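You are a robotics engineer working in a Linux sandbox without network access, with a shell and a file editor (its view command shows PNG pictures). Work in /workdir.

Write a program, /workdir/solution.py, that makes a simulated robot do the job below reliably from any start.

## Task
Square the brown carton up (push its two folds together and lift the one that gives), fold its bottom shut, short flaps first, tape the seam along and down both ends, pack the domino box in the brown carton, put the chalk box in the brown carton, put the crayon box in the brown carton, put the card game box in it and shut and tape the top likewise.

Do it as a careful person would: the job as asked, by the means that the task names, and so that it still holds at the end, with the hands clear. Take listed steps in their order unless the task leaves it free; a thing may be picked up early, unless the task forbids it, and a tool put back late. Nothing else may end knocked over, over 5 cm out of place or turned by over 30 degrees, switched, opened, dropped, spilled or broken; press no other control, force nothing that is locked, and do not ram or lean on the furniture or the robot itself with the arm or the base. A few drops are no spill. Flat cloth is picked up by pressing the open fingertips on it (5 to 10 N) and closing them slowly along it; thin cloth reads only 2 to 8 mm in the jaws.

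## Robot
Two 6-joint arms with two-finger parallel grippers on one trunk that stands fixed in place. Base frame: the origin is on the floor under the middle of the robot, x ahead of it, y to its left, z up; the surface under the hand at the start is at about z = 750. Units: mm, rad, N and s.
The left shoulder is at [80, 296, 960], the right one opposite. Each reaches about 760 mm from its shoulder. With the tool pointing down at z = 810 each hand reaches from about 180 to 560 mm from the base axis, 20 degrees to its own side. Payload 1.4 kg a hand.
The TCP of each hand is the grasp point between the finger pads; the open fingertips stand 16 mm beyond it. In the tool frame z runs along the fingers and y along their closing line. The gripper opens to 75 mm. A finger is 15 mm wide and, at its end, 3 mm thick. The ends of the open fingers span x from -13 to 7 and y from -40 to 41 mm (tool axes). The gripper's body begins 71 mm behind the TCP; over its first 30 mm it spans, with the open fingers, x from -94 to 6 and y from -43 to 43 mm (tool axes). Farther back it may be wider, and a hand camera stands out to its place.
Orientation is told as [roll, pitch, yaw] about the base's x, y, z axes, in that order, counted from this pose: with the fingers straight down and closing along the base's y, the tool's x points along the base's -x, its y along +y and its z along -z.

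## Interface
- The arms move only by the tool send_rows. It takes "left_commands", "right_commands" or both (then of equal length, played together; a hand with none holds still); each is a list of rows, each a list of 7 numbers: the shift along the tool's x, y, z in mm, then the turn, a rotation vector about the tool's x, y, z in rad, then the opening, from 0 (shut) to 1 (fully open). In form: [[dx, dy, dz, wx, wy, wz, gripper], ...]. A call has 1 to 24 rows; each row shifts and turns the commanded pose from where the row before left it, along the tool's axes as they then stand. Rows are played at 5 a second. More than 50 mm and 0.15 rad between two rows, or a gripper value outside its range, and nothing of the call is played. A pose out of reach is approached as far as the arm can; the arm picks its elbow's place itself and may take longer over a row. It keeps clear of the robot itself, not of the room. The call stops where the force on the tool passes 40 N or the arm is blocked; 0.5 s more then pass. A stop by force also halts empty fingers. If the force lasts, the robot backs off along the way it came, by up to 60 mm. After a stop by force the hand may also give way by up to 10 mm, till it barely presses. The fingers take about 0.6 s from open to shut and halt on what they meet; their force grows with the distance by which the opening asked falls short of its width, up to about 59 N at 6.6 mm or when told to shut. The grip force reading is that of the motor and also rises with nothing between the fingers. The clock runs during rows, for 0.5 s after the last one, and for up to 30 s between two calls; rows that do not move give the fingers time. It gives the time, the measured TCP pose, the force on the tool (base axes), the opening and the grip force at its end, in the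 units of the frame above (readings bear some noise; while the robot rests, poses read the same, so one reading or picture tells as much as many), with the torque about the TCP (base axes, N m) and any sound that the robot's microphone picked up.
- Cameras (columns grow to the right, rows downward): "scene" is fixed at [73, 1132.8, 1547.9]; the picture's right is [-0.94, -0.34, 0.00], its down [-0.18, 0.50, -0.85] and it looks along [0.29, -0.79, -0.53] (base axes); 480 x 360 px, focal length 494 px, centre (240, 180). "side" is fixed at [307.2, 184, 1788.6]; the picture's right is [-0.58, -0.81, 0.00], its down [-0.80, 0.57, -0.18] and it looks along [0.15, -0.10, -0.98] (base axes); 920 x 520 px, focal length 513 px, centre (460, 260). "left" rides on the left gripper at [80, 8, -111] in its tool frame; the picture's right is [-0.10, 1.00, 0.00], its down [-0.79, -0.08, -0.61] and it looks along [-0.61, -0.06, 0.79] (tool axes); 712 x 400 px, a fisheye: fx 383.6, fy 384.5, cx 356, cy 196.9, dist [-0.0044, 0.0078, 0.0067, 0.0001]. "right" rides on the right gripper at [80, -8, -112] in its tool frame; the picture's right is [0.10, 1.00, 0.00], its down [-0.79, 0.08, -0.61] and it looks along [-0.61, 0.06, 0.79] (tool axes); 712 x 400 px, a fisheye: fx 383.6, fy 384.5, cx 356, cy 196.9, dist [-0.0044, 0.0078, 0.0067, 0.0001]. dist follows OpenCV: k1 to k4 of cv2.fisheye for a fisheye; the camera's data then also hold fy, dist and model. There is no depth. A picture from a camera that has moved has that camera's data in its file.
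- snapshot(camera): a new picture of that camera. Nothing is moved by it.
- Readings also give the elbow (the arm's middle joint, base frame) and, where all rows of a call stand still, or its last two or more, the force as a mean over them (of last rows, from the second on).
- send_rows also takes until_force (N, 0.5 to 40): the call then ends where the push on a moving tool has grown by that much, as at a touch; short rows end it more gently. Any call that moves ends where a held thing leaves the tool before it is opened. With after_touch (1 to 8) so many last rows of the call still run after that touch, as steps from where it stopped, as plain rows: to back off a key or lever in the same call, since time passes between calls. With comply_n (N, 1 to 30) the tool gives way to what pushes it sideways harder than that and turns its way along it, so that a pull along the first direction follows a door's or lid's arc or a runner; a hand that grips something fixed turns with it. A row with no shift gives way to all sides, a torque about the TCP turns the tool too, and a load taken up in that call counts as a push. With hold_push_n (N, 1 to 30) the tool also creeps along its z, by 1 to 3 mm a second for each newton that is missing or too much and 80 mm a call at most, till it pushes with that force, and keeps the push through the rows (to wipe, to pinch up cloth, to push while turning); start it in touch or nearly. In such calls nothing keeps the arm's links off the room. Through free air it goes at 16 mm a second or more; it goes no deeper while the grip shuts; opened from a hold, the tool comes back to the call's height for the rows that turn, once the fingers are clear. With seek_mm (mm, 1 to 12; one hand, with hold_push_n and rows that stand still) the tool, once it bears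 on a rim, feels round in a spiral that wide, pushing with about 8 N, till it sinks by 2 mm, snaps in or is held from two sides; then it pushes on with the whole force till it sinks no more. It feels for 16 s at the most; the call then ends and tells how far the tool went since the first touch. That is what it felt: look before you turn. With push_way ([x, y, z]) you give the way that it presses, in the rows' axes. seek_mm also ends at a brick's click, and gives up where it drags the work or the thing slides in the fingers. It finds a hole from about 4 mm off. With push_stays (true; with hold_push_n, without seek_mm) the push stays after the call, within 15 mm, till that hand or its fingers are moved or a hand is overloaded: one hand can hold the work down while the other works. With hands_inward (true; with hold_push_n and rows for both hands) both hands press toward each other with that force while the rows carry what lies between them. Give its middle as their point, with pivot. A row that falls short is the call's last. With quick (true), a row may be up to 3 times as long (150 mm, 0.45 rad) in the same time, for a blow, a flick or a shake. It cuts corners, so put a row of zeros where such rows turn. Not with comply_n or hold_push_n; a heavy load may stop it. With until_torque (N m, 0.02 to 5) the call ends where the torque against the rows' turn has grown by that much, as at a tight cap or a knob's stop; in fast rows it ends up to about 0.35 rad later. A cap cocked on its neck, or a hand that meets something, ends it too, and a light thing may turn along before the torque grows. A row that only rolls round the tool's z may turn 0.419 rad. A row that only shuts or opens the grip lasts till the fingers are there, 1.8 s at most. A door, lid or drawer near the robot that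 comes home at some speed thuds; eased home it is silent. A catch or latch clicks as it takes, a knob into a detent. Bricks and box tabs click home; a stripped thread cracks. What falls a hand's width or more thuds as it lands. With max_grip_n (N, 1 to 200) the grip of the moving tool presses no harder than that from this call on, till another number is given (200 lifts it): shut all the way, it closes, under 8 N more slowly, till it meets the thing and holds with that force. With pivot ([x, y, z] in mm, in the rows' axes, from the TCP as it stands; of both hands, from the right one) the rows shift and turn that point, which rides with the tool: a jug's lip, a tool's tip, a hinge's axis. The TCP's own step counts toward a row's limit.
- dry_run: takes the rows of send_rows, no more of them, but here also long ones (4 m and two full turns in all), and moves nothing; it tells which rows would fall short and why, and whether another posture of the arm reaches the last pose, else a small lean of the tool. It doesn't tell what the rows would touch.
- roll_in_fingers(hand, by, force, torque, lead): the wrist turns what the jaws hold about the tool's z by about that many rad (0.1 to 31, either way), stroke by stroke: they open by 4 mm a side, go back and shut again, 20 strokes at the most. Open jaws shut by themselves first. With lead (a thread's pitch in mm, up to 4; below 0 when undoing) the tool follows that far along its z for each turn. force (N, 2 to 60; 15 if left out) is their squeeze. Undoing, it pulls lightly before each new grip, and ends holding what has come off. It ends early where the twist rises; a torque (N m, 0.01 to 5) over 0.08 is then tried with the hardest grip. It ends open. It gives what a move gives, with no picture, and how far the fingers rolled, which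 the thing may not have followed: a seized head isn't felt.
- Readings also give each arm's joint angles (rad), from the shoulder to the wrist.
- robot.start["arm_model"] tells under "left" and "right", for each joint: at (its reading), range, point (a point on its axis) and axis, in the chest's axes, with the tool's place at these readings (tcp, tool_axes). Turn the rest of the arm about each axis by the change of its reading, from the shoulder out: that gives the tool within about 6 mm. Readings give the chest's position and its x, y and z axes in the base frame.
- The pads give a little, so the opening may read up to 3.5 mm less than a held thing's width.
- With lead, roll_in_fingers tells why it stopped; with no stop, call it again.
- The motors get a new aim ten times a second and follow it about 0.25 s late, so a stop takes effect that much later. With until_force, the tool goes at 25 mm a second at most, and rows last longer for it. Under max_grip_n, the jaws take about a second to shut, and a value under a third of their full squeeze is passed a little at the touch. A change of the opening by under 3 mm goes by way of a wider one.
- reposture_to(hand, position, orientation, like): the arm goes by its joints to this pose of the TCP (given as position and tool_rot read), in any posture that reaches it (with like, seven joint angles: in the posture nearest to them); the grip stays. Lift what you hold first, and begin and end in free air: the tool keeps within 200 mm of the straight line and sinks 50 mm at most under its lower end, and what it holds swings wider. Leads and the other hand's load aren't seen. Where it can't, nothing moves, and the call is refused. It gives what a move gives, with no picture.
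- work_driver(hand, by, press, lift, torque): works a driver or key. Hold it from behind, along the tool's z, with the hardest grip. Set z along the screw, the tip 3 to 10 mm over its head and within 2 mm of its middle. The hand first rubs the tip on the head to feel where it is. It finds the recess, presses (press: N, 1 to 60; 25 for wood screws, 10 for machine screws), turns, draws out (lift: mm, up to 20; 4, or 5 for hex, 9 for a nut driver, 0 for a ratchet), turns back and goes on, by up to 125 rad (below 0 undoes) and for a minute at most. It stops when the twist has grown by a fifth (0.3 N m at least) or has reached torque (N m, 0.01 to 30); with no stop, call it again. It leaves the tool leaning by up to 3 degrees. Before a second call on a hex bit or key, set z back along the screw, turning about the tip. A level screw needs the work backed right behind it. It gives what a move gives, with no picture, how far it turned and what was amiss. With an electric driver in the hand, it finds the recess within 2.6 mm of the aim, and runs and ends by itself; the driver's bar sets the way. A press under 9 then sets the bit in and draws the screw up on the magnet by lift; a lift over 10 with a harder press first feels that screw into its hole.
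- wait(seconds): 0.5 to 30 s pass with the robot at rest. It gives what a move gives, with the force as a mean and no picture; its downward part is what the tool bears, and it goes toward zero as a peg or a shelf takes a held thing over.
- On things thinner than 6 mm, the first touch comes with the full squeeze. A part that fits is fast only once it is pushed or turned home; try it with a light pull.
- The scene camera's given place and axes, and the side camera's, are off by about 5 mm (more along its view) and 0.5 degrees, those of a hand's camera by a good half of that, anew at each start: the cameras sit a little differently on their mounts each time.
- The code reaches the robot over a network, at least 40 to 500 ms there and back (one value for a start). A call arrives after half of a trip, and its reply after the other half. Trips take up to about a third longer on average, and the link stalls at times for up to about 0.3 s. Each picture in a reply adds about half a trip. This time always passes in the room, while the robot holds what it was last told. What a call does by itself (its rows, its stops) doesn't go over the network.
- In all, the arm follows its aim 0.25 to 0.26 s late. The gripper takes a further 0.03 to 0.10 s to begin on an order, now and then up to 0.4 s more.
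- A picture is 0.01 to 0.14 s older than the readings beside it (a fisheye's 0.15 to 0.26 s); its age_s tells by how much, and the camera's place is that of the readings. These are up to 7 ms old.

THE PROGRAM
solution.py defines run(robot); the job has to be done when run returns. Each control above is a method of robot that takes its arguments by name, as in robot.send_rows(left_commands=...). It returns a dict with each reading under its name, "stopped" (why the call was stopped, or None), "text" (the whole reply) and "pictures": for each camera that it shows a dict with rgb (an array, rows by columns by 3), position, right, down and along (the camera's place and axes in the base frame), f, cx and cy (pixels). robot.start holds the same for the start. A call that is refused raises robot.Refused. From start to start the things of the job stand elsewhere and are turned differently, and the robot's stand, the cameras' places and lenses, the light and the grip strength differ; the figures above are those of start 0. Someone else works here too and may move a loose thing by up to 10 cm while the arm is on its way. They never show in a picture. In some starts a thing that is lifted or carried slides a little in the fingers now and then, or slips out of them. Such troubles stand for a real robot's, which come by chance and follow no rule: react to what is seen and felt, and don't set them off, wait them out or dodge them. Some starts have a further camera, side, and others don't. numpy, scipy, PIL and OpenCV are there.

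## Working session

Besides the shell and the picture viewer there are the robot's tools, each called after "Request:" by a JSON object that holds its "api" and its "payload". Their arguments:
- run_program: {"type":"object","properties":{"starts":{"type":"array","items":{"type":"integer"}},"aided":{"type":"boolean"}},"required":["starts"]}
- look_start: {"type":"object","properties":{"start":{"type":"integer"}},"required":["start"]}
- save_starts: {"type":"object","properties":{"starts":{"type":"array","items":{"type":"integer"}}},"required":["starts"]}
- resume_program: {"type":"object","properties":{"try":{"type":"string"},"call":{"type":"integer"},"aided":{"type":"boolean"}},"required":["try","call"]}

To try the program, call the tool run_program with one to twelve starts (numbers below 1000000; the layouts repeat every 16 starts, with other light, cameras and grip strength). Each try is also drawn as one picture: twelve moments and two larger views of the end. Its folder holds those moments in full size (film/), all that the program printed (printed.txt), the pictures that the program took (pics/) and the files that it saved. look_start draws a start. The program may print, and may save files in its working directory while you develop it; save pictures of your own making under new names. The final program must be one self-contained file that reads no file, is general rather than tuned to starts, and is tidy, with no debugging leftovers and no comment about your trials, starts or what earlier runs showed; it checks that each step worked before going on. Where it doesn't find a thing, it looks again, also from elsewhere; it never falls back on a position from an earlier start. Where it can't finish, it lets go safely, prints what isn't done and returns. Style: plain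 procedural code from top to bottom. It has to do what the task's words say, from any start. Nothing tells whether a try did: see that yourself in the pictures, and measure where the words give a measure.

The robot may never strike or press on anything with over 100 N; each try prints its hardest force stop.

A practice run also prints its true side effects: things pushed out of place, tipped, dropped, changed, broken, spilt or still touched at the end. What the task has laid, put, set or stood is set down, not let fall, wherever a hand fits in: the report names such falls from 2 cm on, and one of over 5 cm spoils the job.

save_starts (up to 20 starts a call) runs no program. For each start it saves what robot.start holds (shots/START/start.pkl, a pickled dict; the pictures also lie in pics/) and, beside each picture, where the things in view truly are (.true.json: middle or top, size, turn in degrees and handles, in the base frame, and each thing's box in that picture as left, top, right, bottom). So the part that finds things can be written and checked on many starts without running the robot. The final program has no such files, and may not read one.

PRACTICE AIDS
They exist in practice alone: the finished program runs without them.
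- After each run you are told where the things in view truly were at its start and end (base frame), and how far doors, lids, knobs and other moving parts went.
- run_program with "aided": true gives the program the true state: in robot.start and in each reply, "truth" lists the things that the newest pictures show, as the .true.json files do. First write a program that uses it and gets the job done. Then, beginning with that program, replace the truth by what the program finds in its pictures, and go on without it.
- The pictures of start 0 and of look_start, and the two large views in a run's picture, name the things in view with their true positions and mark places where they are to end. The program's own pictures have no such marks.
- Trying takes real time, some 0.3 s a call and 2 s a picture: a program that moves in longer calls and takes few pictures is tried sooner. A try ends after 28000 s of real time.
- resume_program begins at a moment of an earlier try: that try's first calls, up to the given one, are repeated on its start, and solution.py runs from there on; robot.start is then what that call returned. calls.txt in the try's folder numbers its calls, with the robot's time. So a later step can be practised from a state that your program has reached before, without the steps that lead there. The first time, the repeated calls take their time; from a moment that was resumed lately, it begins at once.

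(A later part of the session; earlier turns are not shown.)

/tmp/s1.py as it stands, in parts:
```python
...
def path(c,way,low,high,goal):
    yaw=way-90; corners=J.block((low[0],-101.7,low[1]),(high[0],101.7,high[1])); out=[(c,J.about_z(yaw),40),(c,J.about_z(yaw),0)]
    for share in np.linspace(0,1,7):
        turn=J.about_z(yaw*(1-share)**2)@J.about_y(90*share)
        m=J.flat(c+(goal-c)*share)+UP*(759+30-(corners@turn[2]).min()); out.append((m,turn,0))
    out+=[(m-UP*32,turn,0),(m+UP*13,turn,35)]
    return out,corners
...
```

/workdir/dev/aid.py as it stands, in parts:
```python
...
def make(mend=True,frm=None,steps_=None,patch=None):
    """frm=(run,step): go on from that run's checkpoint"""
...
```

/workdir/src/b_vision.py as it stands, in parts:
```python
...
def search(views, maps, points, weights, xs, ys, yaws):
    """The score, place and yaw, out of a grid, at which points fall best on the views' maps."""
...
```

```bash
cd /workdir; grep -h tube_stays runs/054_*/vis.txt | awk '{print $3,$5,$6}' | cut -c1-60 | tr '\n' ';'; echo; echo; grep -h handle_stays runs/054_*/vis.txt | awk '{print $3,$5,$6}' | tr '\n' ';'; echo; echo; grep -H FAIL runs/054_*/vis.txt | grep -v is_packed | cut -c15-190; python3 - <<'E'
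import glob,re,collections
S=collections.defaultdict(list)
for f in glob.glob('/workdir/runs/054_*/vis.txt'):
    for l in open(f):
        m=re.search(r'ok (carton (on its side|\S+)|gun|\w+ (game )?box \w+).*?\(\((\d\.\d+)\)(?:,\[?\((\d\.\d+))?',l)
        if m: S[re.sub(r'^\w+ (game )?box','box',m[1])].append(float(m[4] if m[1].startswith('carton') else m[5]))
for k,v in S.items(): print(k,len(v),sorted(v)[:8],sorted(v)[len(v)//2])
E
```

```text
ok True ((0.54),[(482.42),(167.92),(-0.28),(2.02)]);ok True ((0.52),[(425.44),(106.33),(-0.16),(2.17)]);ok True ((0.60),[(389.21),(-22.20),(-0.30),(2.48)]);ok True ((0.60),[(389.69),(-33.38),(-1.43),(2.49)]);ok True ((0.53),[(491.00),(80.72),(0.04),(2.15)]);ok True ((0.53),[(436.78),(81.56),(-0.19),(2.18)]);ok True ((0.63),[(392.56),(179.90),(-0.07),(1.09)]);ok True ((0.57),[(393.28),(107.92),(-0.50),(1.14)]);ok True ((0.57),[(491.32),(112.70),(5.97),(2.21)]);ok True ((0.55),[(433.88),(105.54),(0.44),(2.22)]);ok True ((0.54),[(331.21),(82.55),(-6.39),(2.37)]);ok True ((0.55),[(385.54),(-1.60),(-0.79),(2.42)]);ok True ((0.62),[(391.19),(80.12),(-0.40),(0.38)]);ok True ((0.58),[(443.74),(79.89),(-0.54),(1.55)]);ok True ((0.56),[(405.13),(80.94),(0.04),(1.87)]);ok True ((0.51),[(491.25),(131.40),(-0.26),(2.19)]);ok True ((0.51),[(434.99),(108.78),(-0.00),(1.96)]);ok True ((0.57),[(389.24),(32.04),(-0.24),(2.01)]);

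ok True 1.00;ok True 1.00;ok True 1.00;ok True 1.00;ok True 1.00;ok True 0.98;ok True 0.81;ok True 0.98;ok True 0.73;ok True 1.00;ok True 0.98;ok True 1.00;ok True 1.00;ok True 0.96;ok True 1.00;ok True 1.00;ok True 0.96;ok True 0.96;ok True 0.94;ok True 0.83;ok True 1.00;ok True 1.00;ok True 0.98;ok True 0.90;

32/vis.txt:5 c26 FAIL chalk box see_box e 31.3 -2.7 -0.3  ((0.72),[(0.52),(0.23)]) cpu2
32/vis.txt:7 c46 FAIL chalk box find_box e 0.0 0.0 0.0  None cpu1
32/vis.txt:14 c106 FAIL card game box see_box e 6.0 -4.5 0.4  ((0.72),[(0.81),(0.07)]) cpu2
32/vis.txt:27 c257 FAIL back_off Stopped('stopped in row 7 (right hand): the held thing left the tool; the commanded pose is now the measured one') lay_gun:712<take_gun:747<app
32/vis.txt:28 c268 FAIL carton 880.0 e 1.1 0.8 0.3 flaps 90 90 90 90 true 53 88 53 88 ((0.57),[(0.55),(0.55),(0.57),(0.58)]) cpu1
32/vis.txt:58 c565 FAIL back_off Stopped('stopped in row 4 (right hand): the force on the tool passed its limit at 40 N (the readings are from after the stop); the commanded po
32/vis.txt:59 c581 FAIL back_off Stopped('stopped in row 4 (right hand): the force on the tool passed its limit at 40 N (the readings are from after the stop); the commanded po
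32/vis.txt:60 c593 FAIL back_off Trouble('the short flaps do not stay folded') repeat:636<fold_flaps:640<run:969 None cpu0
33/vis.txt:11 c79 FAIL back_off Stopped('stopped in row 13 (right hand): the arm was blocked; the commanded pose is now the measured one') raise_corner:382<open_tube:385<attemp
33/vis.txt:15 c117 FAIL chalk box find_box e -3.4 -8.7 2.0  ((1.47),[(0.69),(0.45)]) cpu1
33/vis.txt:51 c514 FAIL back_off Trouble('the short flaps do not stay folded') repeat:636<fold_flaps:640<run:969 None cpu0
34/vis.txt:46 c464 FAIL back_off Stopped('stopped in row 3 (right hand): the held thing left the tool; the commanded pose is now the measured one') lift_away:124<put_in_carton:
34/vis.txt:56 c560 FAIL back_off Trouble('the short flaps do not stay folded') repeat:636<fold_flaps:640<run:969 None cpu0
36/vis.txt:24 c226 FAIL roller -5.7 -8.2 -2.4 e 6.3 -7.2 -1.1 (([2.5,-1.4,3.1,-2.]),(0.58)) cpu1
36/vis.txt:39 c398 FAIL back_off Stopped('stopped in row 2 (left hand): the held thing left the tool; the commanded pose is now the measured one') lift_away:124<put_in_carton:8
36/vis.txt:53 c532 FAIL back_off Trouble('the short flaps do not stay folded') repeat:636<fold_flaps:640<run:969 None cpu0
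38/vis.txt:5 c26 FAIL chalk box see_box e 2.2 -8.4 -0.7  ((0.99),[(0.86),(0.26)]) cpu2
38/vis.txt:6 c33 FAIL chalk box see_box e -1.7 -8.0 0.4  ((1.00),[(0.84),(0.16)]) cpu0
38/vis.txt:27 c261 FAIL roller -6.3 -10.9 -1.0 e -3.5 -10.2 5.1 (([1.8,-0.5,0.2,-3.6]),(0.74)) cpu1
38/vis.txt:29 c310 FAIL is_taped False [(0.35),(0.66),(1.0)] cpu0
38/vis.txt:48 c490 FAIL back_off Stopped('stopped in row 4 (left hand): the force on the tool passed its limit at 40 N (the readings are from after the stop); the commanded pos
38/vis.txt:50 c518 FAIL back_off Stopped('stopped in row 4 (right hand): the force on the tool passed its limit at 40 N (the readings are from after the stop); the commanded po
38/vis.txt:51 c530 FAIL back_off Trouble('the short flaps do not stay folded') repeat:636<fold_flaps:640<run:969 None cpu0
39/vis.txt:14 c125 FAIL back_off Stopped('the left hand cannot reach') turn_for_taping:596<attempt:26 None cpu0
39/vis.txt:15 c133 FAIL back_off Stopped('the left hand cannot reach') turn_for_taping:596<attempt:26 None cpu0
39/vis.txt:16 c141 FAIL back_off Stopped('the left hand cannot reach') turn_for_taping:596<attempt:26 None cpu0
39/vis.txt:17 c149 FAIL back_off Trouble('the carton does not turn') repeat:636<fold_flaps:641<run:969 None cpu0
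41/vis.txt:19 c180 FAIL back_off Stopped('stopped in row 7 (right hand): the held thing left the tool; the commanded pose is now the measured one') lay_gun:712<take_gun:747<app
41/vis.txt:20 c191 FAIL carton 880.0 e -2.8 -0.5 -0.2 flaps 90 90 90 90 true 53 88 53 88 ((0.68),[(0.68),(0.68)]) cpu1
43/vis.txt:43 c437 FAIL back_off Stopped('stopped in row 10 (right hand): the force on the tool passed its limit at 41 N (the readings are from after the stop); the commanded p
43/vis.txt:45 c465 FAIL back_off Stopped('stopped in row 3 (right hand): the force on the tool passed its limit at 40 N (the readings are from after the stop); the commanded po
43/vis.txt:46 c477 FAIL back_off Trouble('the short flaps do not stay folded') repeat:636<fold_flaps:640<run:969 None cpu0
47/vis.txt:31 c339 FAIL back_off Stopped('an arm fell short') drag_box:150<pick_box:204<put_in_carton:894<attempt:26 None cpu0
47/vis.txt:34 c364 FAIL back_off Stopped('an arm fell short') drag_box:150<pick_box:204<put_in_carton:894<attempt:26 None cpu0
47/vis.txt:34 c368 FAIL back_off Stopped('an arm fell short') back_off:20<attempt:28<pack_box:925<run:969 None cpu0
carton lying 38 [0.53, 0.54, 0.55, 0.55, 0.56, 0.56, 0.57, 0.59] 0.65
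gun 38 [0.49, 0.59, 0.6, 0.61, 0.62, 0.63, 0.63, 0.65] 0.72
box survey 40 [0.77, 0.81, 0.85, 0.86, 0.86, 0.87, 0.87, 0.88] 0.91
box see_box 114 [0.63, 0.69, 0.7, 0.71, 0.72, 0.74, 0.76, 0.76] 0.86
box find_box 26 [0.63, 0.64, 0.68, 0.7, 0.74, 0.75, 0.77, 0.81] 0.86
carton 880.0 61 [0.55, 0.56, 0.57, 0.59, 0.59, 0.6, 0.61, 0.63] 0.72
carton on its side 9 [0.61, 0.62, 0.64, 0.67, 0.69, 0.7, 0.72, 0.73] 0.69
carton 811.3 71 [0.6, 0.62, 0.69, 0.7, 0.7, 0.71, 0.72, 0.72] 0.76
```

```bash
cd /workdir; grep STEP runs/054_start43/trace.txt; cat > solution.py <<'E'
import sys; sys.path.insert(0,'/workdir/dev')
import aid
run=aid.make(False,('054_start43',6),11)
E
```

```text
STEP 0 call 0 t 0.0
STEP 1 call 19 t 17.2
STEP 2 call 101 t 158.5
STEP 3 call 113 t 184.9
STEP 4 call 154 t 262.0
STEP 5 call 249 t 418.6
STEP 6 call 283 t 484.4
STEP 7 call 318 t 527.6
STEP 8 call 354 t 568.6
STEP 9 call 386 t 605.3
STEP 10 call 433 t 663.7
```

Request:
{"api": "resume_program", "payload": {"try": "054_start43", "call": 283, "aided": true}}

```text
start 43: the program ran to its end; ended at 748 s after 201 calls; force stops 0; side effects: none; picture: runs/057_start43/film.png
truly, at the start (base frame, mm): brown carton middle [490.0, 130.0, 761.0], turned -90.0 degrees; domino box middle [580.0, 341.0, 777.0], turned 95.0 degrees; brown carton inside top [445.0, 130.0, 832.0], turned -90.0 degrees; chalk box middle [337.0, 72.0, 774.0], turned -93.0 degrees; crayon box middle [380.0, 378.0, 773.0], turned -120.0 degrees; card game box middle [652.0, -99.0, 771.0], turned -81.0 degrees; brown carton back bottom flap middle [404.0, -10.0, 770.0], turned to 0.0 degrees (shut 90.0, open 0.0); brown carton left bottom flap middle [408.0, 160.0, 767.0], turned to 0.0 degrees (shut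 90.0, open 0.0); brown carton front bottom flap middle [404.0, 130.0, 761.0], turned to 0.0 degrees (shut 90.0, open 0.0); brown carton back wall middle [490.0, -10.0, 770.0], turned to 178.0 degrees (shut 90.0, open 0.0); black work board middle [490.0, 60.0, 754.0], turned -90.0 degrees; base tier left door middle [437.0, 527.0, 871.0], turned to 0.0 degrees (shut 0.0, open 150.0); brown carton left wall middle [490.0, 160.0, 767.0], turned to 2.0 degrees (shut 90.0, open 0.0); brown carton back top flap middle [576.0, -10.0, 770.0], turned to 0.0 degrees (shut 90.0, open 0.0); base tier front snap bead middle [546.0, 530.0, 967.0], slid to 0.0 (shut 0.0, open 4.0); brown carton left top flap middle [572.0, 160.0, 767.0], turned to 0.0 degrees (shut 90.0, open 0.0)
truly, at the end (base frame, mm): brown carton middle [442.0, 84.0, 811.0], turned -30.0 degrees; chalk box middle [447.0, -22.0, 781.0], turned 57.0 degrees; card game box middle [400.0, 5.0, 802.0], turned 60.0 degrees; brown carton left top flap middle [350.0, 54.0, 860.0], turned to 87.6 degrees (shut 90.0, open 0.0); brown carton back top flap middle [387.0, -17.0, 884.0], turned to 53.0 degrees (shut 90.0, open 0.0); brown carton front top flap middle [428.0, 59.0, 884.0], turned to 52.9 degrees (shut 90.0, open 0.0); brown carton left wall middle [319.0, 72.0, 811.0], turned to 89.0 degrees (shut 90.0, open 0.0); brown carton back wall middle [373.0, -42.0, 811.0], turned to 91.0 degrees (shut 90.0, open 0.0); brown carton right top flap middle [465.0, -12.0, 860.0], turned to 87.6 degrees (shut 90.0, open 0.0); brown carton right wall middle [496.0, -29.0, 811.0], turned to 89.0 degrees (shut 90.0, open 0.0); black work board middle [490.0, 60.0, 754.0], turned -90.0 degrees
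truly, parts that move: brown carton back bottom flap turns from 90 (shut) to 0 (open) degrees: 0 at the start, -0.3 to 90.3 on the way, 90 at the end; brown carton left bottom flap turns from 90 (shut) to 0 (open) degrees: 0 at the start, -0.3 to 143.3 on the way, 89.7 at the end; brown carton front bottom flap turns from 90 (shut) to 0 (open) degrees: 0 at the start, 0 to 90.4 on the way, 90 at the end; brown carton back wall turns from 90 (shut) to 0 (open) degrees: 178 at the start, 45 to 178 on the way, 91 at the end; base tier left door turns from 0 (shut) to 150 (open) degrees: 0 at the start, 0 to 0 on the way, 0 at the end; brown carton left wall turns from 90 (shut) to 0 (open) degrees: 2 at the start, 2 to 135 on the way, 89 at the end; brown carton back top flap turns from 90 (shut) to 0 (open) degrees: 0 at the start, -1.8 to 90.3 on the way, 53 at the end; base tier front snap bead slides from 0 (shut) to 4 (open) mm: 0 at the start, 0 to 0 on the way, 0 at the end
All steps are done.
t 746.6 cpu 15 MB 186 C 408 21 811 top -0.00 -0.00 1.00 az 150 th 89 b ? ? ? ? t 88 88 53 53
```

```bash
cd /workdir; cut -c1-130 runs/057_start43/vis.txt | grep -v see_box; grep -E "put_in_carton|push_box|fold_short" runs/057_start43/trace.txt | grep -vE "grip_box|lift_away|make_way|approach" | sed -E 's/ top [-0-9. ]+az/ az/; s/ th [0-9]+ b [-0-9?]+ [-0-9?]+ [-0-9?]+ [-0-9?]+//; s/<attempt:[0-9]+//; s/put_in_carton/p/; s/<pack_box:[0-9]+//; s/<repeat:[0-9]+//' | cut -c1-150
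```

```text
2 c315 ok is_packed True 0.11 cpu1
3 c320 ok carton 811.3 e -1.1 1.7 -0.3 flaps 3 -3 -2 3 true 1 -0 1 0 ((0.70),[(0.7),(0.7)]) cpu1
6 c352 ok is_packed True 0.10 cpu1
7 c357 ok carton 811.3 e -1.1 1.6 -0.3 flaps 3 -3 -2 3 true 1 -0 1 0 ((0.69),[(0.69),(0.69)]) cpu1
10 c384 ok is_packed True 0.05 cpu1
11 c389 ok carton 811.3 e -1.1 1.4 -0.3 flaps 3 -3 -2 3 true 1 -0 1 0 ((0.70),[(0.7),(0.69)]) cpu1
13 c408 ok card game box find_box e 2.8 0.2 -0.6  ((2.79),[(0.77),(0.20)]) cpu1
16 c438 ok is_packed True 0.11 cpu1
17 c443 ok carton 811.3 e -1.0 1.4 -0.2 flaps 3 -3 -2 2 true 1 -0 1 0 ((0.70),[(0.7),(0.7)]) cpu1
18 c455 ok carton 811.3 e -1.2 0.4 -0.3 flaps 4 84 -2 82 true 1 84 1 86 ((0.72),[(0.73),(0.74)]) cpu1
19 c467 ok carton 811.3 e 0.5 2.0 -0.5 flaps -1 84 3 82 true 1 84 1 86 ((0.70),[(0.69),(0.69)]) cpu1
20 c484 ok carton 811.3 e -0.6 1.8 -0.3 flaps 52 84 53 82 true 53 88 53 88 ((0.82),[(0.8),(0.82)]) cpu1
303 t510 p:915 l[-2 2 -5 F -0 2 -3 w46] | C 406 19 811 az 89 t 0 0 1 1 domi 399 36 1000 y-1 t12 
304 t511 p:916 l[-2 3 -2 F -2 2 -2 w46] | C 406 19 811 az 89 t 0 0 1 1 domi 402 34 1007 y-1 t12 
305 t512 p:916 l[-2 2 -1 F -1 1 -3 w46] | C 406 19 811 az 89 t 0 0 1 1 
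306 t514 p:917 l[-2 1 -1 F -2 2 -2 w46] | C 406 19 811 az 89 t 0 0 1 1 domi 408 32 873 y-2 t3 
307 t515 p:918 l[-1 0 -1 F 0 1 -2 w46] | C 406 19 811 az 89 t 0 0 1 1 
308 t518 p:919 l[-1 -1 0 F 0 0 -1 w46] | C 407 18 812 az 89 t 0 ? 1 1 domi 411 80 808 y-2 t12 
309 t519 p:923 l[-1 -1 -1 F 0 0 1 w56] | C 406 20 812 az 89 t -0 ? 1 1 domi 410 82 784 y-1 t0 
310 t523 p:924 l[0 1 -1 F 2 -2 1 w56] | C 406 20 811 az 89 t -0 0 1 1 
337 t549 p:915 l[-2 3 -4 F -0 0 -1 w44] | C 406 20 812 az 89 t -0 0 1 1 chal 408 13 985 y-4 t14 
338 t550 p:916 l[-2 2 -1 F -0 -0 -1 w44] | C 406 20 811 az 89 t -0 0 1 1 chal 412 10 992 y-5 t14 
339 t551 p:916 l[-2 2 -4 F 1 -2 0 w44] | C 406 20 811 az 89 t -0 0 1 1 chal 410 11 985 y-4 t14 
340 t552 p:916 l[-1 2 -2 F -2 1 -3 w44] | C 406 20 811 az 89 t -0 0 1 1 chal 411 10 990 y-5 t14 
341 t554 p:917 l[-0 3 -5 F 1 -2 -1 w44] | C 406 20 811 az 89 t -0 0 1 1 chal 388 15 856 y-2 t21 
342 t555 p:918 l[-0 3 -8 F 0 1 -2 w44] | C 406 20 811 az 89 t -0 0 1 1 
343 t556 p:918 l[-1 2 -7 F -1 0 -1 w44] | C 406 20 811 az 89 t -0 0 1 1 chal 387 13 861 y-2 t21 
344 t559 p:919 l[2 3 4 F 1 -0 2 w44] | C 406 20 811 az 89 t ? 0 1 1 chal 389 -35 798 y-5 t22 
345 t560 p:920 l[2 2 5 F 0 -2 4 w44] | C 406 20 811 az 89 t ? 0 1 1 
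346 t561 p:923 l[2 2 3 F 0 -1 0 w54] | C 406 20 812 az 89 t ? 0 1 1 chal 387 -36 781 y-5 t0 
347 t565 p:924 l[-0 0 -4 F -2 1 -1 w54] | C 406 20 811 az 89 t -0 0 1 1 
374 t592 p:915 l[1 2 -0 F 1 -0 -0 w49] | C 406 20 811 az 89 t -0 0 1 1 cray 411 24 990 y176 t12 
375 t595 p:917 l[1 2 -1 F 2 -1 -0 w49] | C 406 20 811 az 89 t -0 0 1 1 cray 394 28 860 y178 t20 
376 t596 p:918 l[1 2 -1 F 0 0 -0 w49] | C 406 20 811 az 89 t -0 0 1 1 cray 392 26 860 y178 t20 
377 t598 p:919 l[1 1 2 F -0 0 0 w49] | C 406 20 812 az 89 t -0 ? 1 1 cray 394 24 797 y178 t20 
378 t600 p:923 l[1 1 1 F 0 -0 0 w60] | C 406 20 812 az 89 t -0 ? 1 1 cray 390 25 777 y179 t0 
379 t603 p:924 l[-0 1 -2 F 1 -1 1 w60] | C 406 20 812 az 89 t -0 0 1 1 
396 t618 push_box:170<pick_box:220 r[0 -0 6 F 2 1 1 w18] | C 406 20 812 az 89 t -0 0 1 1 
397 t619 push_box:171<pick_box:220 r[-0 -1 3 F 0 -0 1 w18] | C 406 20 812 az 89 t -0 0 1 1 
398 t620 push_box:171<pick_box:220 r[-1 -1 2 F -1 -0 1 w18] | C 406 20 812 az 89 t -0 0 1 1 
399 t620 push_box:171<pick_box:220 r[0 -1 2 F 3 1 -1 w18] | C 406 20 812 az 89 t -0 0 1 1 
400 t622 push_box:171<pick_box:220 r[-0 -1 2 F -4 -2 1 w18] | C 406 20 812 az 89 t -0 0 1 1 
401 t624 push_box:172<pick_box:220 r[6 -2 -2 F 2 -0 0 w18] | C 406 20 812 az 89 t -0 0 1 1 card 589 -108 771 y-86 t0 
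403 t629 push_box:175<pick_box:220 r[2 1 -1 F 1 1 2 w75] | C 406 20 812 az 89 t -0 0 1 1 
427 t652 p:913 l[0 -1 0 F -1 1 -1 w75] | C 406 20 812 az 89 t -0 0 1 1 
428 t655 p:915 r[2 -0 -7 F -1 -1 -1 w56] | C 406 20 811 az 89 t -0 0 1 1 card 402 17 995 y-3 t12 
429 t656 p:916 r[1 -1 -7 F 1 1 -1 w56] | C 406 20 811 az 89 t -0 0 1 1 card 399 17 1001 y-3 t12 
430 t658 p:917 r[2 0 -1 F 2 -0 -0 w56] | C 406 20 811 az 89 t -0 0 1 1 card 388 19 873 y-1 t12 
431 t661 p:919 r[1 1 -1 F 0 0 -0 w56] | C 406 20 811 az 89 t -0 0 ? 1 card 388 20 812 y-1 t12 
432 t662 p:923 r[1 1 -1 F 0 1 0 w64] | C 406 20 811 az 89 t -0 0 ? 1 card 388 18 803 y-1 t0 
433 t665 p:924 r[-2 2 -5 F 2 2 0 w64] | C 406 20 811 az 89 t -0 0 1 1 
444 t676 fold_short_flaps:594 l[0 0 2 F 0 1 -0 w0] r[-2 3 -0 F 2 -0 1 w0] | C 406 20 811 az 89 t -0 0 1 1 
445 t677 fold_short_flaps:595 l[2 0 3 F 2 0 0 w0] r[1 1 1 F 1 0 -0 w0] | C 406 20 811 az 89 t -0 0 1 1 
446 t680 fold_short_flaps:596 l[-0 5 1 F -0 3 3 w0] r[-3 -2 -3 F 1 -3 3 w0] | C 406 20 811 az 89 t 36 45 1 1 
447 t682 fold_short_flaps:597 l[-3 1 0 F 0 -2 2 w0] r[-4 -3 -3 F 0 2 2 w0] | C 406 20 811 az 89 t 141 142 ? 1 
448 t691 fold_short_flaps:598  | C 406 20 811 az 89 t 141 143 ? 1 
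449 t694 fold_short_flaps:599 l[-1 1 -1 F -1 -1 0 w0] r[0 2 -3 F 1 1 0 w0] | C 406 20 811 az 89 t 84 86 1 1 
450 t697 fold_short_flaps:601 l[1 1 -1 F 1 1 -0 w75] r[-1 2 -4 F 1 1 1 w75] | C 406 20 811 az 89 t 84 86 1 1 
```

```bash
cd /workdir; ls; wc -l src/*.py; cat solution.py; cat dev/aid.py; ls runs | tail -5; free -m
```

```text
dev
pics
runs
shots
solution.py
src
src_v1
src_v2
src_v3
src_v4
src_v5
src_v6
start0
v
  469 src/a_motion.py
  596 src/b_vision.py
  995 src/c_steps.py
 2060 total
import sys; sys.path.insert(0,'/workdir/dev')
import aid
run=aid.make(False,('054_start43',6),11)
"""dev wrapper: builds the job from src/, adds logging, checkpoints, and checks vision against the truth"""
import sys,pickle,os,types,time,copy
sys.path.insert(0,'/workdir/dev')
import numpy as np, cv2, lib, steps
from kin import *
cv2.setNumThreads(1)
np.set_printoptions(precision=1,suppress=True,linewidth=200)
FILES=('a_motion.py','b_vision.py','c_steps.py')
def build(vision=True):
    J=types.ModuleType('job')
    for f in FILES: exec(compile(open(f'/workdir/src/{f}').read(),f,'exec'),J.__dict__)
    return J
class Spy:
    def __init__(s,r,n=0): s.r=r; s.start=r.start; s.n=n; s.last=r.start; s.truth={}; s.pics=[]; s.cur={}; s.fresh={}; s.shots={}; s.note(r.start)
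    def note(s,r):
        if 'left_position' in r: s.last=r
        for t in r.get('truth') or []: s.truth[t['name']]=s.fresh[t['name']]=t
        s.cur={t['name']:t for t in r.get('truth') or []} or s.cur
    def T(s): return s.cur
    @property
    def Refused(s): return getattr(s.r,'Refused',KeyError)
    def __getattr__(s,k):
        def f(**kw):
            try: r=getattr(s.r,k)(**kw)
            finally: s.n+=1
            s.note(r)
            if k=='snapshot': s.shots[kw['camera']]={**{a:b for a,b in r['pictures'][kw['camera']].items() if a!='rgb'},'call':s.n}
            s.hook(k,kw,r)
            return r
        return f
class TT:
    def __init__(s,t): s.t=t
    def T(s): return s.t
def fmt(v,n=0): return ' '.join(f'{x:.{n}f}' for x in v)
def state(spy):
    T=spy.T(); o=steps.cpose(spy) if T else None; g=lambda n:(f"{T['brown carton '+n]['now']:.0f}" if 'brown carton '+n in T else '?')
    if o is None: return ''
    return f"C {fmt(o[0])} top {o[1][0,0]:.2f} {o[1][1,0]:.2f} {o[1][2,0]:.2f} az {degrees(atan2(o[1][1,1],o[1][0,1]))%180:.0f} th {o[2]:.0f} b "+' '.join(g(k+' bottom flap') for k in('left','right','front','back'))+' t '+' '.join(g(k+' top flap') for k in('left','right','front','back'))
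def callers(depth=1):
    f=sys._getframe(depth); names=[]
    while f:
        if f.f_code.co_filename in FILES[1:] and not f.f_code.co_name.startswith(('<','attempt','look_round')): names.append(f'{f.f_code.co_name}:{f.f_lineno}')
        f=f.f_back
    return names
def true_gun(J,T):
    g=T['red tape gun']; return J.flat(np.array(g['centre'])+Rz(radians(g['yaw']))@V(31,7.5,0)),g['yaw']
def true_carton(J,T,allT):
    """posture and numbers"""
    o=steps.cpose(TT(T)) or steps.cpose(TT(allT)); c,R,th=o
    g=lambda n,end:allT.get(f'brown carton {n} {end} flap',{'now':0})['now']
    a=degrees(atan2(R[1,1],R[0,1]))%180
    if abs(R[2,0])>0.7:
        end='bottom' if R[2,0]<0 else 'top'
        return (J.BOTTOM_UP_Z if R[2,0]<0 else J.UPRIGHT_Z),[*c[:2],a,th,g('front',end),g('left',end),g('back',end),g('right',end)]
    if max(g('front','bottom'),g('back','bottom'))>60: return J.ON_SIDE,[*c[:2],a]
    return J.LYING,[*(c-R@V(0,-70*cos(radians(th)),70*sin(radians(th))))[:2],a-90,th]
def fake_layer(J,spy):
    W=J.world
    def survey():
        for _ in zip(range(4),J.lookouts()): pass
        import lay; k=int(os.environ['LAY'])%16; W['board']=V(*lay.BOARD[k],0),0.
        T={**lay.truth(k+16),**lay.truth(k)}; T.setdefault('red tape gun',{'centre':[lay.BOARD[k][0]+9,lay.BOARD[k][1]-360,788],'yaw':0})
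        for n in J.BOXES: W['boxes'][n]=J.flat(T[n]['centre']),T[n]['yaw']
        W['gun']=true_gun(J,T); t=T['brown carton inside']; y=t['yaw']+90; J.note_carton(J.LYING,[*(np.array(t['top'])+Rz(radians(y))@V(45,0,0))[:2],y,0.])
        rng=np.random.default_rng(int(os.environ['LAY']))
        for h in J.HANDS: W['faults'][h]=J.HAND_FAULTS*rng.normal(size=12)*float(os.environ.get('OFF',0)); J.accept_pose(h,1.)
    def see_carton(p,*others):
        if p==J.LYING: J.note_carton(p,[*W['tube'][0][:2],*W['tube'][1:]])
        else: J.note_carton(p,[*W['carton'][0][:2],W['carton'][1]]+([] if p==J.ON_SIDE else [89,*W['flaps'][p]]))
        return []
    put=J.set_box_down
    def set_box_down(hand,aim):
        f=sys._getframe(1).f_locals; W['boxes'][f['name']]=f['centre'],f['yaw']; put(hand,aim)
    yes=lambda *a:True
    J.__dict__.update(look=lambda *a:[],survey=survey,see_carton=see_carton,tube_stays=yes,see_box=yes,find_box=yes,see_gun=yes,find_gun=yes,handle_stays=yes,
                      roller_error=lambda v:J.ZERO,colour_share=lambda *a:1.,set_box_down=set_box_down)
def shadow_layer(J,spy,mend):
    W=J.world; O=dict(J.__dict__); out=open('vis.txt','w'); aided=bool(spy.truth)
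    def say(what,bad,*t):
        d=W.pop('debug',None); d=str(d) if d is None or isinstance(d,(list,tuple)) else f'{d:.2f}'
        d=__import__('re').sub(r'np.float64|array| ','',__import__('re').sub(r'(\.\d\d)\d+',r'\1',d))
        print(len(spy.pics)-1,f'c{spy.n}','FAIL' if bad else 'ok',what,*t,d[:110],f'cpu{time.process_time()-clock[0]:.0f}',file=out,flush=True); clock[0]=time.process_time()
    clock=[time.process_time()]
    def look(*a):
        spy.fresh={}; spy.shots={}; views=O['look'](*a)
        spy.pics.append(dict(tag='<'.join(n.split(':')[0] for n in callers()[:4]),n=spy.n,pics=spy.shots,truth=dict(spy.fresh),alltruth=dict(spy.truth),world=copy.deepcopy(W),
                             held=copy.deepcopy(J.arms['held']),reply={k:v for k,v in spy.last.items() if k not in('pictures','truth')}))
        pickle.dump(spy.pics,open('looks.pkl','wb'))
        return views
    def find_board(views):
        ok=O['find_board'](views); say('board',not ok,*( [fmt(W['board'][0][:2],1),fmt([W['board'][1]],1)]+[fmt(W['faults'][h][6:],1)+' |' for h in J.HANDS] if ok else [])); return ok
    def locate_carton(views,postures):
        ok=O['locate_carton'](views,postures); p=W.get('posture')
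        got=[] if not ok else [*W['tube'][0][:2],*W['tube'][1:]] if p==J.LYING else [*W['carton'][0][:2],W['carton'][1],*W['flaps'][p]]
        if not aided: say(f'carton {p}',not ok,fmt(got)); return ok
        tp,tn=true_carton(J,spy.fresh,spy.truth); e=[got[0]-tn[0],got[1]-tn[1],J.wrapped(got[2]-tn[2],180)] if ok else [0,0,0]
        bad=not ok or p!=tp or hypot(*e[:2])>13 or abs(e[2])>4
        if ok and p==tp==J.LYING: e.append(got[3]-tn[3]); bad|=abs(e[3])>6
        fl=''
        if ok and p==tp and len(tn)>4:
            fl=f'flaps {fmt(got[3:])} true {fmt(tn[4:])}'; bad|=max(abs(min(got[3+k::2])-min(tn[4+k::2])) for k in(0,1))>14
        say(f'carton {p}'+(f' true {tp}' if p!=tp else ''),bad,'e',fmt(e,1),fl)
        if bad and mend and tp in postures: J.note_carton(tp,tn); return True
        return ok
    def locate_box(views,name,places):
        ok=O['locate_box'](views,name,places)
        if not aided or name not in spy.truth: say(name,not ok,*([fmt([*W['boxes'][name][0][:2],W['boxes'][name][1]]),W['sizes'][name]] if ok else [])); return ok
        t=spy.truth[name]; true=J.flat(t['centre']),t['yaw']; e=[*(W['boxes'][name][0]-true[0])[:2],J.wrapped(W['boxes'][name][1]-true[1],180)] if ok else [0,0,0]
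        flat=t.get('tilt',0)<10; bad=not ok or hypot(*e[:2])>7 or abs(e[2])>7 or flat!=(W['sizes'][name]==J.BOXES[name])
        say(name+' '+callers()[0].split(':')[0],bad,'e',fmt(e,1),'' if flat else f"tilt {t['tilt']}")
        if bad and mend and flat: W['boxes'][name]=true; W['sizes'][name]=J.BOXES[name]; return True
        return ok
    def locate_gun(views,places):
        ok=O['locate_gun'](views,places)
        if not aided or 'red tape gun' not in spy.truth: say('gun',not ok,*([fmt([*W['gun'][0][:2],W['gun'][1]])] if ok else [])); return ok
        true=true_gun(J,spy.truth); e=[*(W['gun'][0]-true[0])[:2],J.wrapped(W['gun'][1]-true[1])] if ok else [0,0,0]; bad=not ok or hypot(*e[:2])>10 or abs(e[2])>5
        say('gun',bad,'e',fmt(e,1))
        if bad and mend: W['gun']=true; return True
        return ok
    def roller_error(views):
        got=O['roller_error'](views); e=got*0
        if aided: e=got-(lib.true_gun(spy.truth['red tape gun'],J.pose('right')[1]@J.gun_grip(True)[1].T)[0]-J.roller_position())
        say('roller',np.linalg.norm(e)>9,fmt(got,1),'e',fmt(e,1)); return got
    def check(name,truth):
        def f(*a):
            got=O[name](*a); t=truth(*a) if aided else True; say(name,got!=t,got); return t if mend and aided else got
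        return f
    def tube_true(): tn=true_carton(J,spy.fresh,spy.truth)[1]; return bool(np.linalg.norm(tn[:2]-W['tube'][0][:2])<15)
    def taped(level): return min(spy.truth[f"brown carton {n} {'bottom' if level==J.BOTTOM_UP_Z else 'top'} flap"]['now'] for n in('front','back'))>80
    def packed(name): return bool(J.gap(J.flat(np.array(spy.truth[name]['centre']))[None],(*W['carton'],(200,140)))<0)
    off=J.back_off
    def back_off():
        say('back_off',True,repr(sys.exc_info()[1])[:150],'<'.join(f'{f.name}:{f.lineno}' for f in __import__('traceback').extract_tb(sys.exc_info()[2])[::-1] if f.filename==FILES[2])[:80]); off()
    J.__dict__.update(look=look,find_board=find_board,locate_carton=locate_carton,locate_box=locate_box,locate_gun=locate_gun,roller_error=roller_error,back_off=back_off,
        tube_stays=check('tube_stays',tube_true),handle_stays=check('handle_stays',lambda:bool(np.linalg.norm(true_gun(J,spy.truth)[0]-W['gun'][0])<12)),
        is_taped=check('is_taped',taped),is_packed=check('is_packed',packed))
def make(mend=True,frm=None,steps_=None,patch=None):
    """frm=(run,step): go on from that run's checkpoint"""
    def run(robot):
        fake=type(robot).__name__=='Fake2'; J=build(); spy=Spy(robot); J.begin(spy); first=0; marks={}
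        fake_layer(J,spy) if fake else shadow_layer(J,spy,mend)
        if frm:
            marks=pickle.load(open(f'/workdir/runs/{frm[0]}/marks.pkl','rb')); m=marks[frm[1]]; first=frm[1]; marks={k:v for k,v in marks.items() if k<first}
            J.world.update(m['world']); J.arms.update(m['arms']); spy.n=m['n']; spy.truth={**m['truth'],**spy.truth}
        if patch: patch(J,spy)
        out=open('trace.txt','w')
        def hook(k,kw,r):
            if fake: return robot.check(J,k,kw)
            if k=='snapshot': return
            names=callers(); hs=[h for h in J.HANDS if h+'_commands' in kw or kw.get('hand')==h]; J.arms['reply']=r
            goal={**{h:J.arms['aim'][h] for h in hs},**{h:w[-1] for h,w in sys._getframe(2).f_locals.get('rows',{}).items()}}
            s=f"{spy.n} t{r['clock']:.0f} {'REPOSTURE '*(k=='reposture_to')}{'<'.join(names[:2])} "+' '.join(f"{h[0]}[{fmt(J.pose(h)[0]-goal[h][0])} F {fmt(r[h+'_wrist_force'])} w{J.jaw_width(h):.0f}]" for h in hs)+' | '+state(spy)
            g=spy.T().get('red tape gun')
            if g and J.arms['load']['right'] and J.world['carton'] and any(n.startswith('run_tape') for n in names):
                o=steps.cpose(spy); e=J.heading(J.world['carton'][1]); A=np.array([e,np.cross(e,lib.UP),lib.UP])
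                if o: s+=' roller '+fmt(A@(lib.true_gun(g,J.pose('right')[1]@J.gun_grip(True)[1].T)[0]-o[0]-lib.UP*52.3))
            for n in list(J.BOXES)+['red tape gun']*(not J.arms['load']['right']):
                if n in spy.T():
                    t=spy.T()[n]
                    if np.abs(np.array(t['centre'])-seen.get(n,0)).max()>1.5: s+=f" {n[:4]} {fmt(t['centre'])} y{t['yaw']:.0f} t{t.get('tilt',0):.0f}"
                    seen[n]=np.array(t['centre'])
            s+=' '+' '.join(l[:150] for l in r['text'].split('\n') if l.startswith(('heard','stopped')) or 'reach' in l)
            print(s,file=out,flush=True)
        seen={}; spy.hook=hook
        def marked(i,step):
            def f():
                marks[i]=dict(n=spy.n,world=copy.deepcopy(J.world),arms={k:copy.deepcopy(v) for k,v in J.arms.items() if k not in('robot','reply')},truth=copy.deepcopy(spy.truth),reply={k:v for k,v in spy.last.items() if k!='pictures'})
                pickle.dump(marks,open('marks.pkl','wb')); print('STEP',i,'call',spy.n,'t',spy.last['clock'],file=out,flush=True)
                try: step()
                except J.Trouble:
                    if fake: print(''.join(__import__('traceback').format_exc().splitlines(True)[-7:]))
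                    raise
            return f
        job=J.JOB+[('end',lambda:None)]
        J.JOB[:]=[(w,marked(i,step if i<(steps_ or 99) else lambda:None)) for i,(w,step) in enumerate(job) if first<=i<=(steps_ or 99)]
        J.begin=lambda r:None
        if fake:
            off=J.back_off
            def back_off(): print('# back_off',repr(sys.exc_info()[1]),[f'{f.name}:{f.lineno}' for f in __import__('traceback').extract_tb(sys.exc_info()[2]) if f.filename==FILES[2]][-2:]); off()
            J.back_off=back_off
        J.run(spy)
        if not fake: print('t',spy.last['clock'],'cpu',round(time.process_time()),'MB',__import__('resource').getrusage(0).ru_maxrss//1024,state(spy))
    return run
055_start11
055_start15
055_start9
056_start15
057_start43
               total        used        free      shared  buff/cache   available
Mem:            3984         327        3701          13         158        3656
Swap:              0           0           0
```

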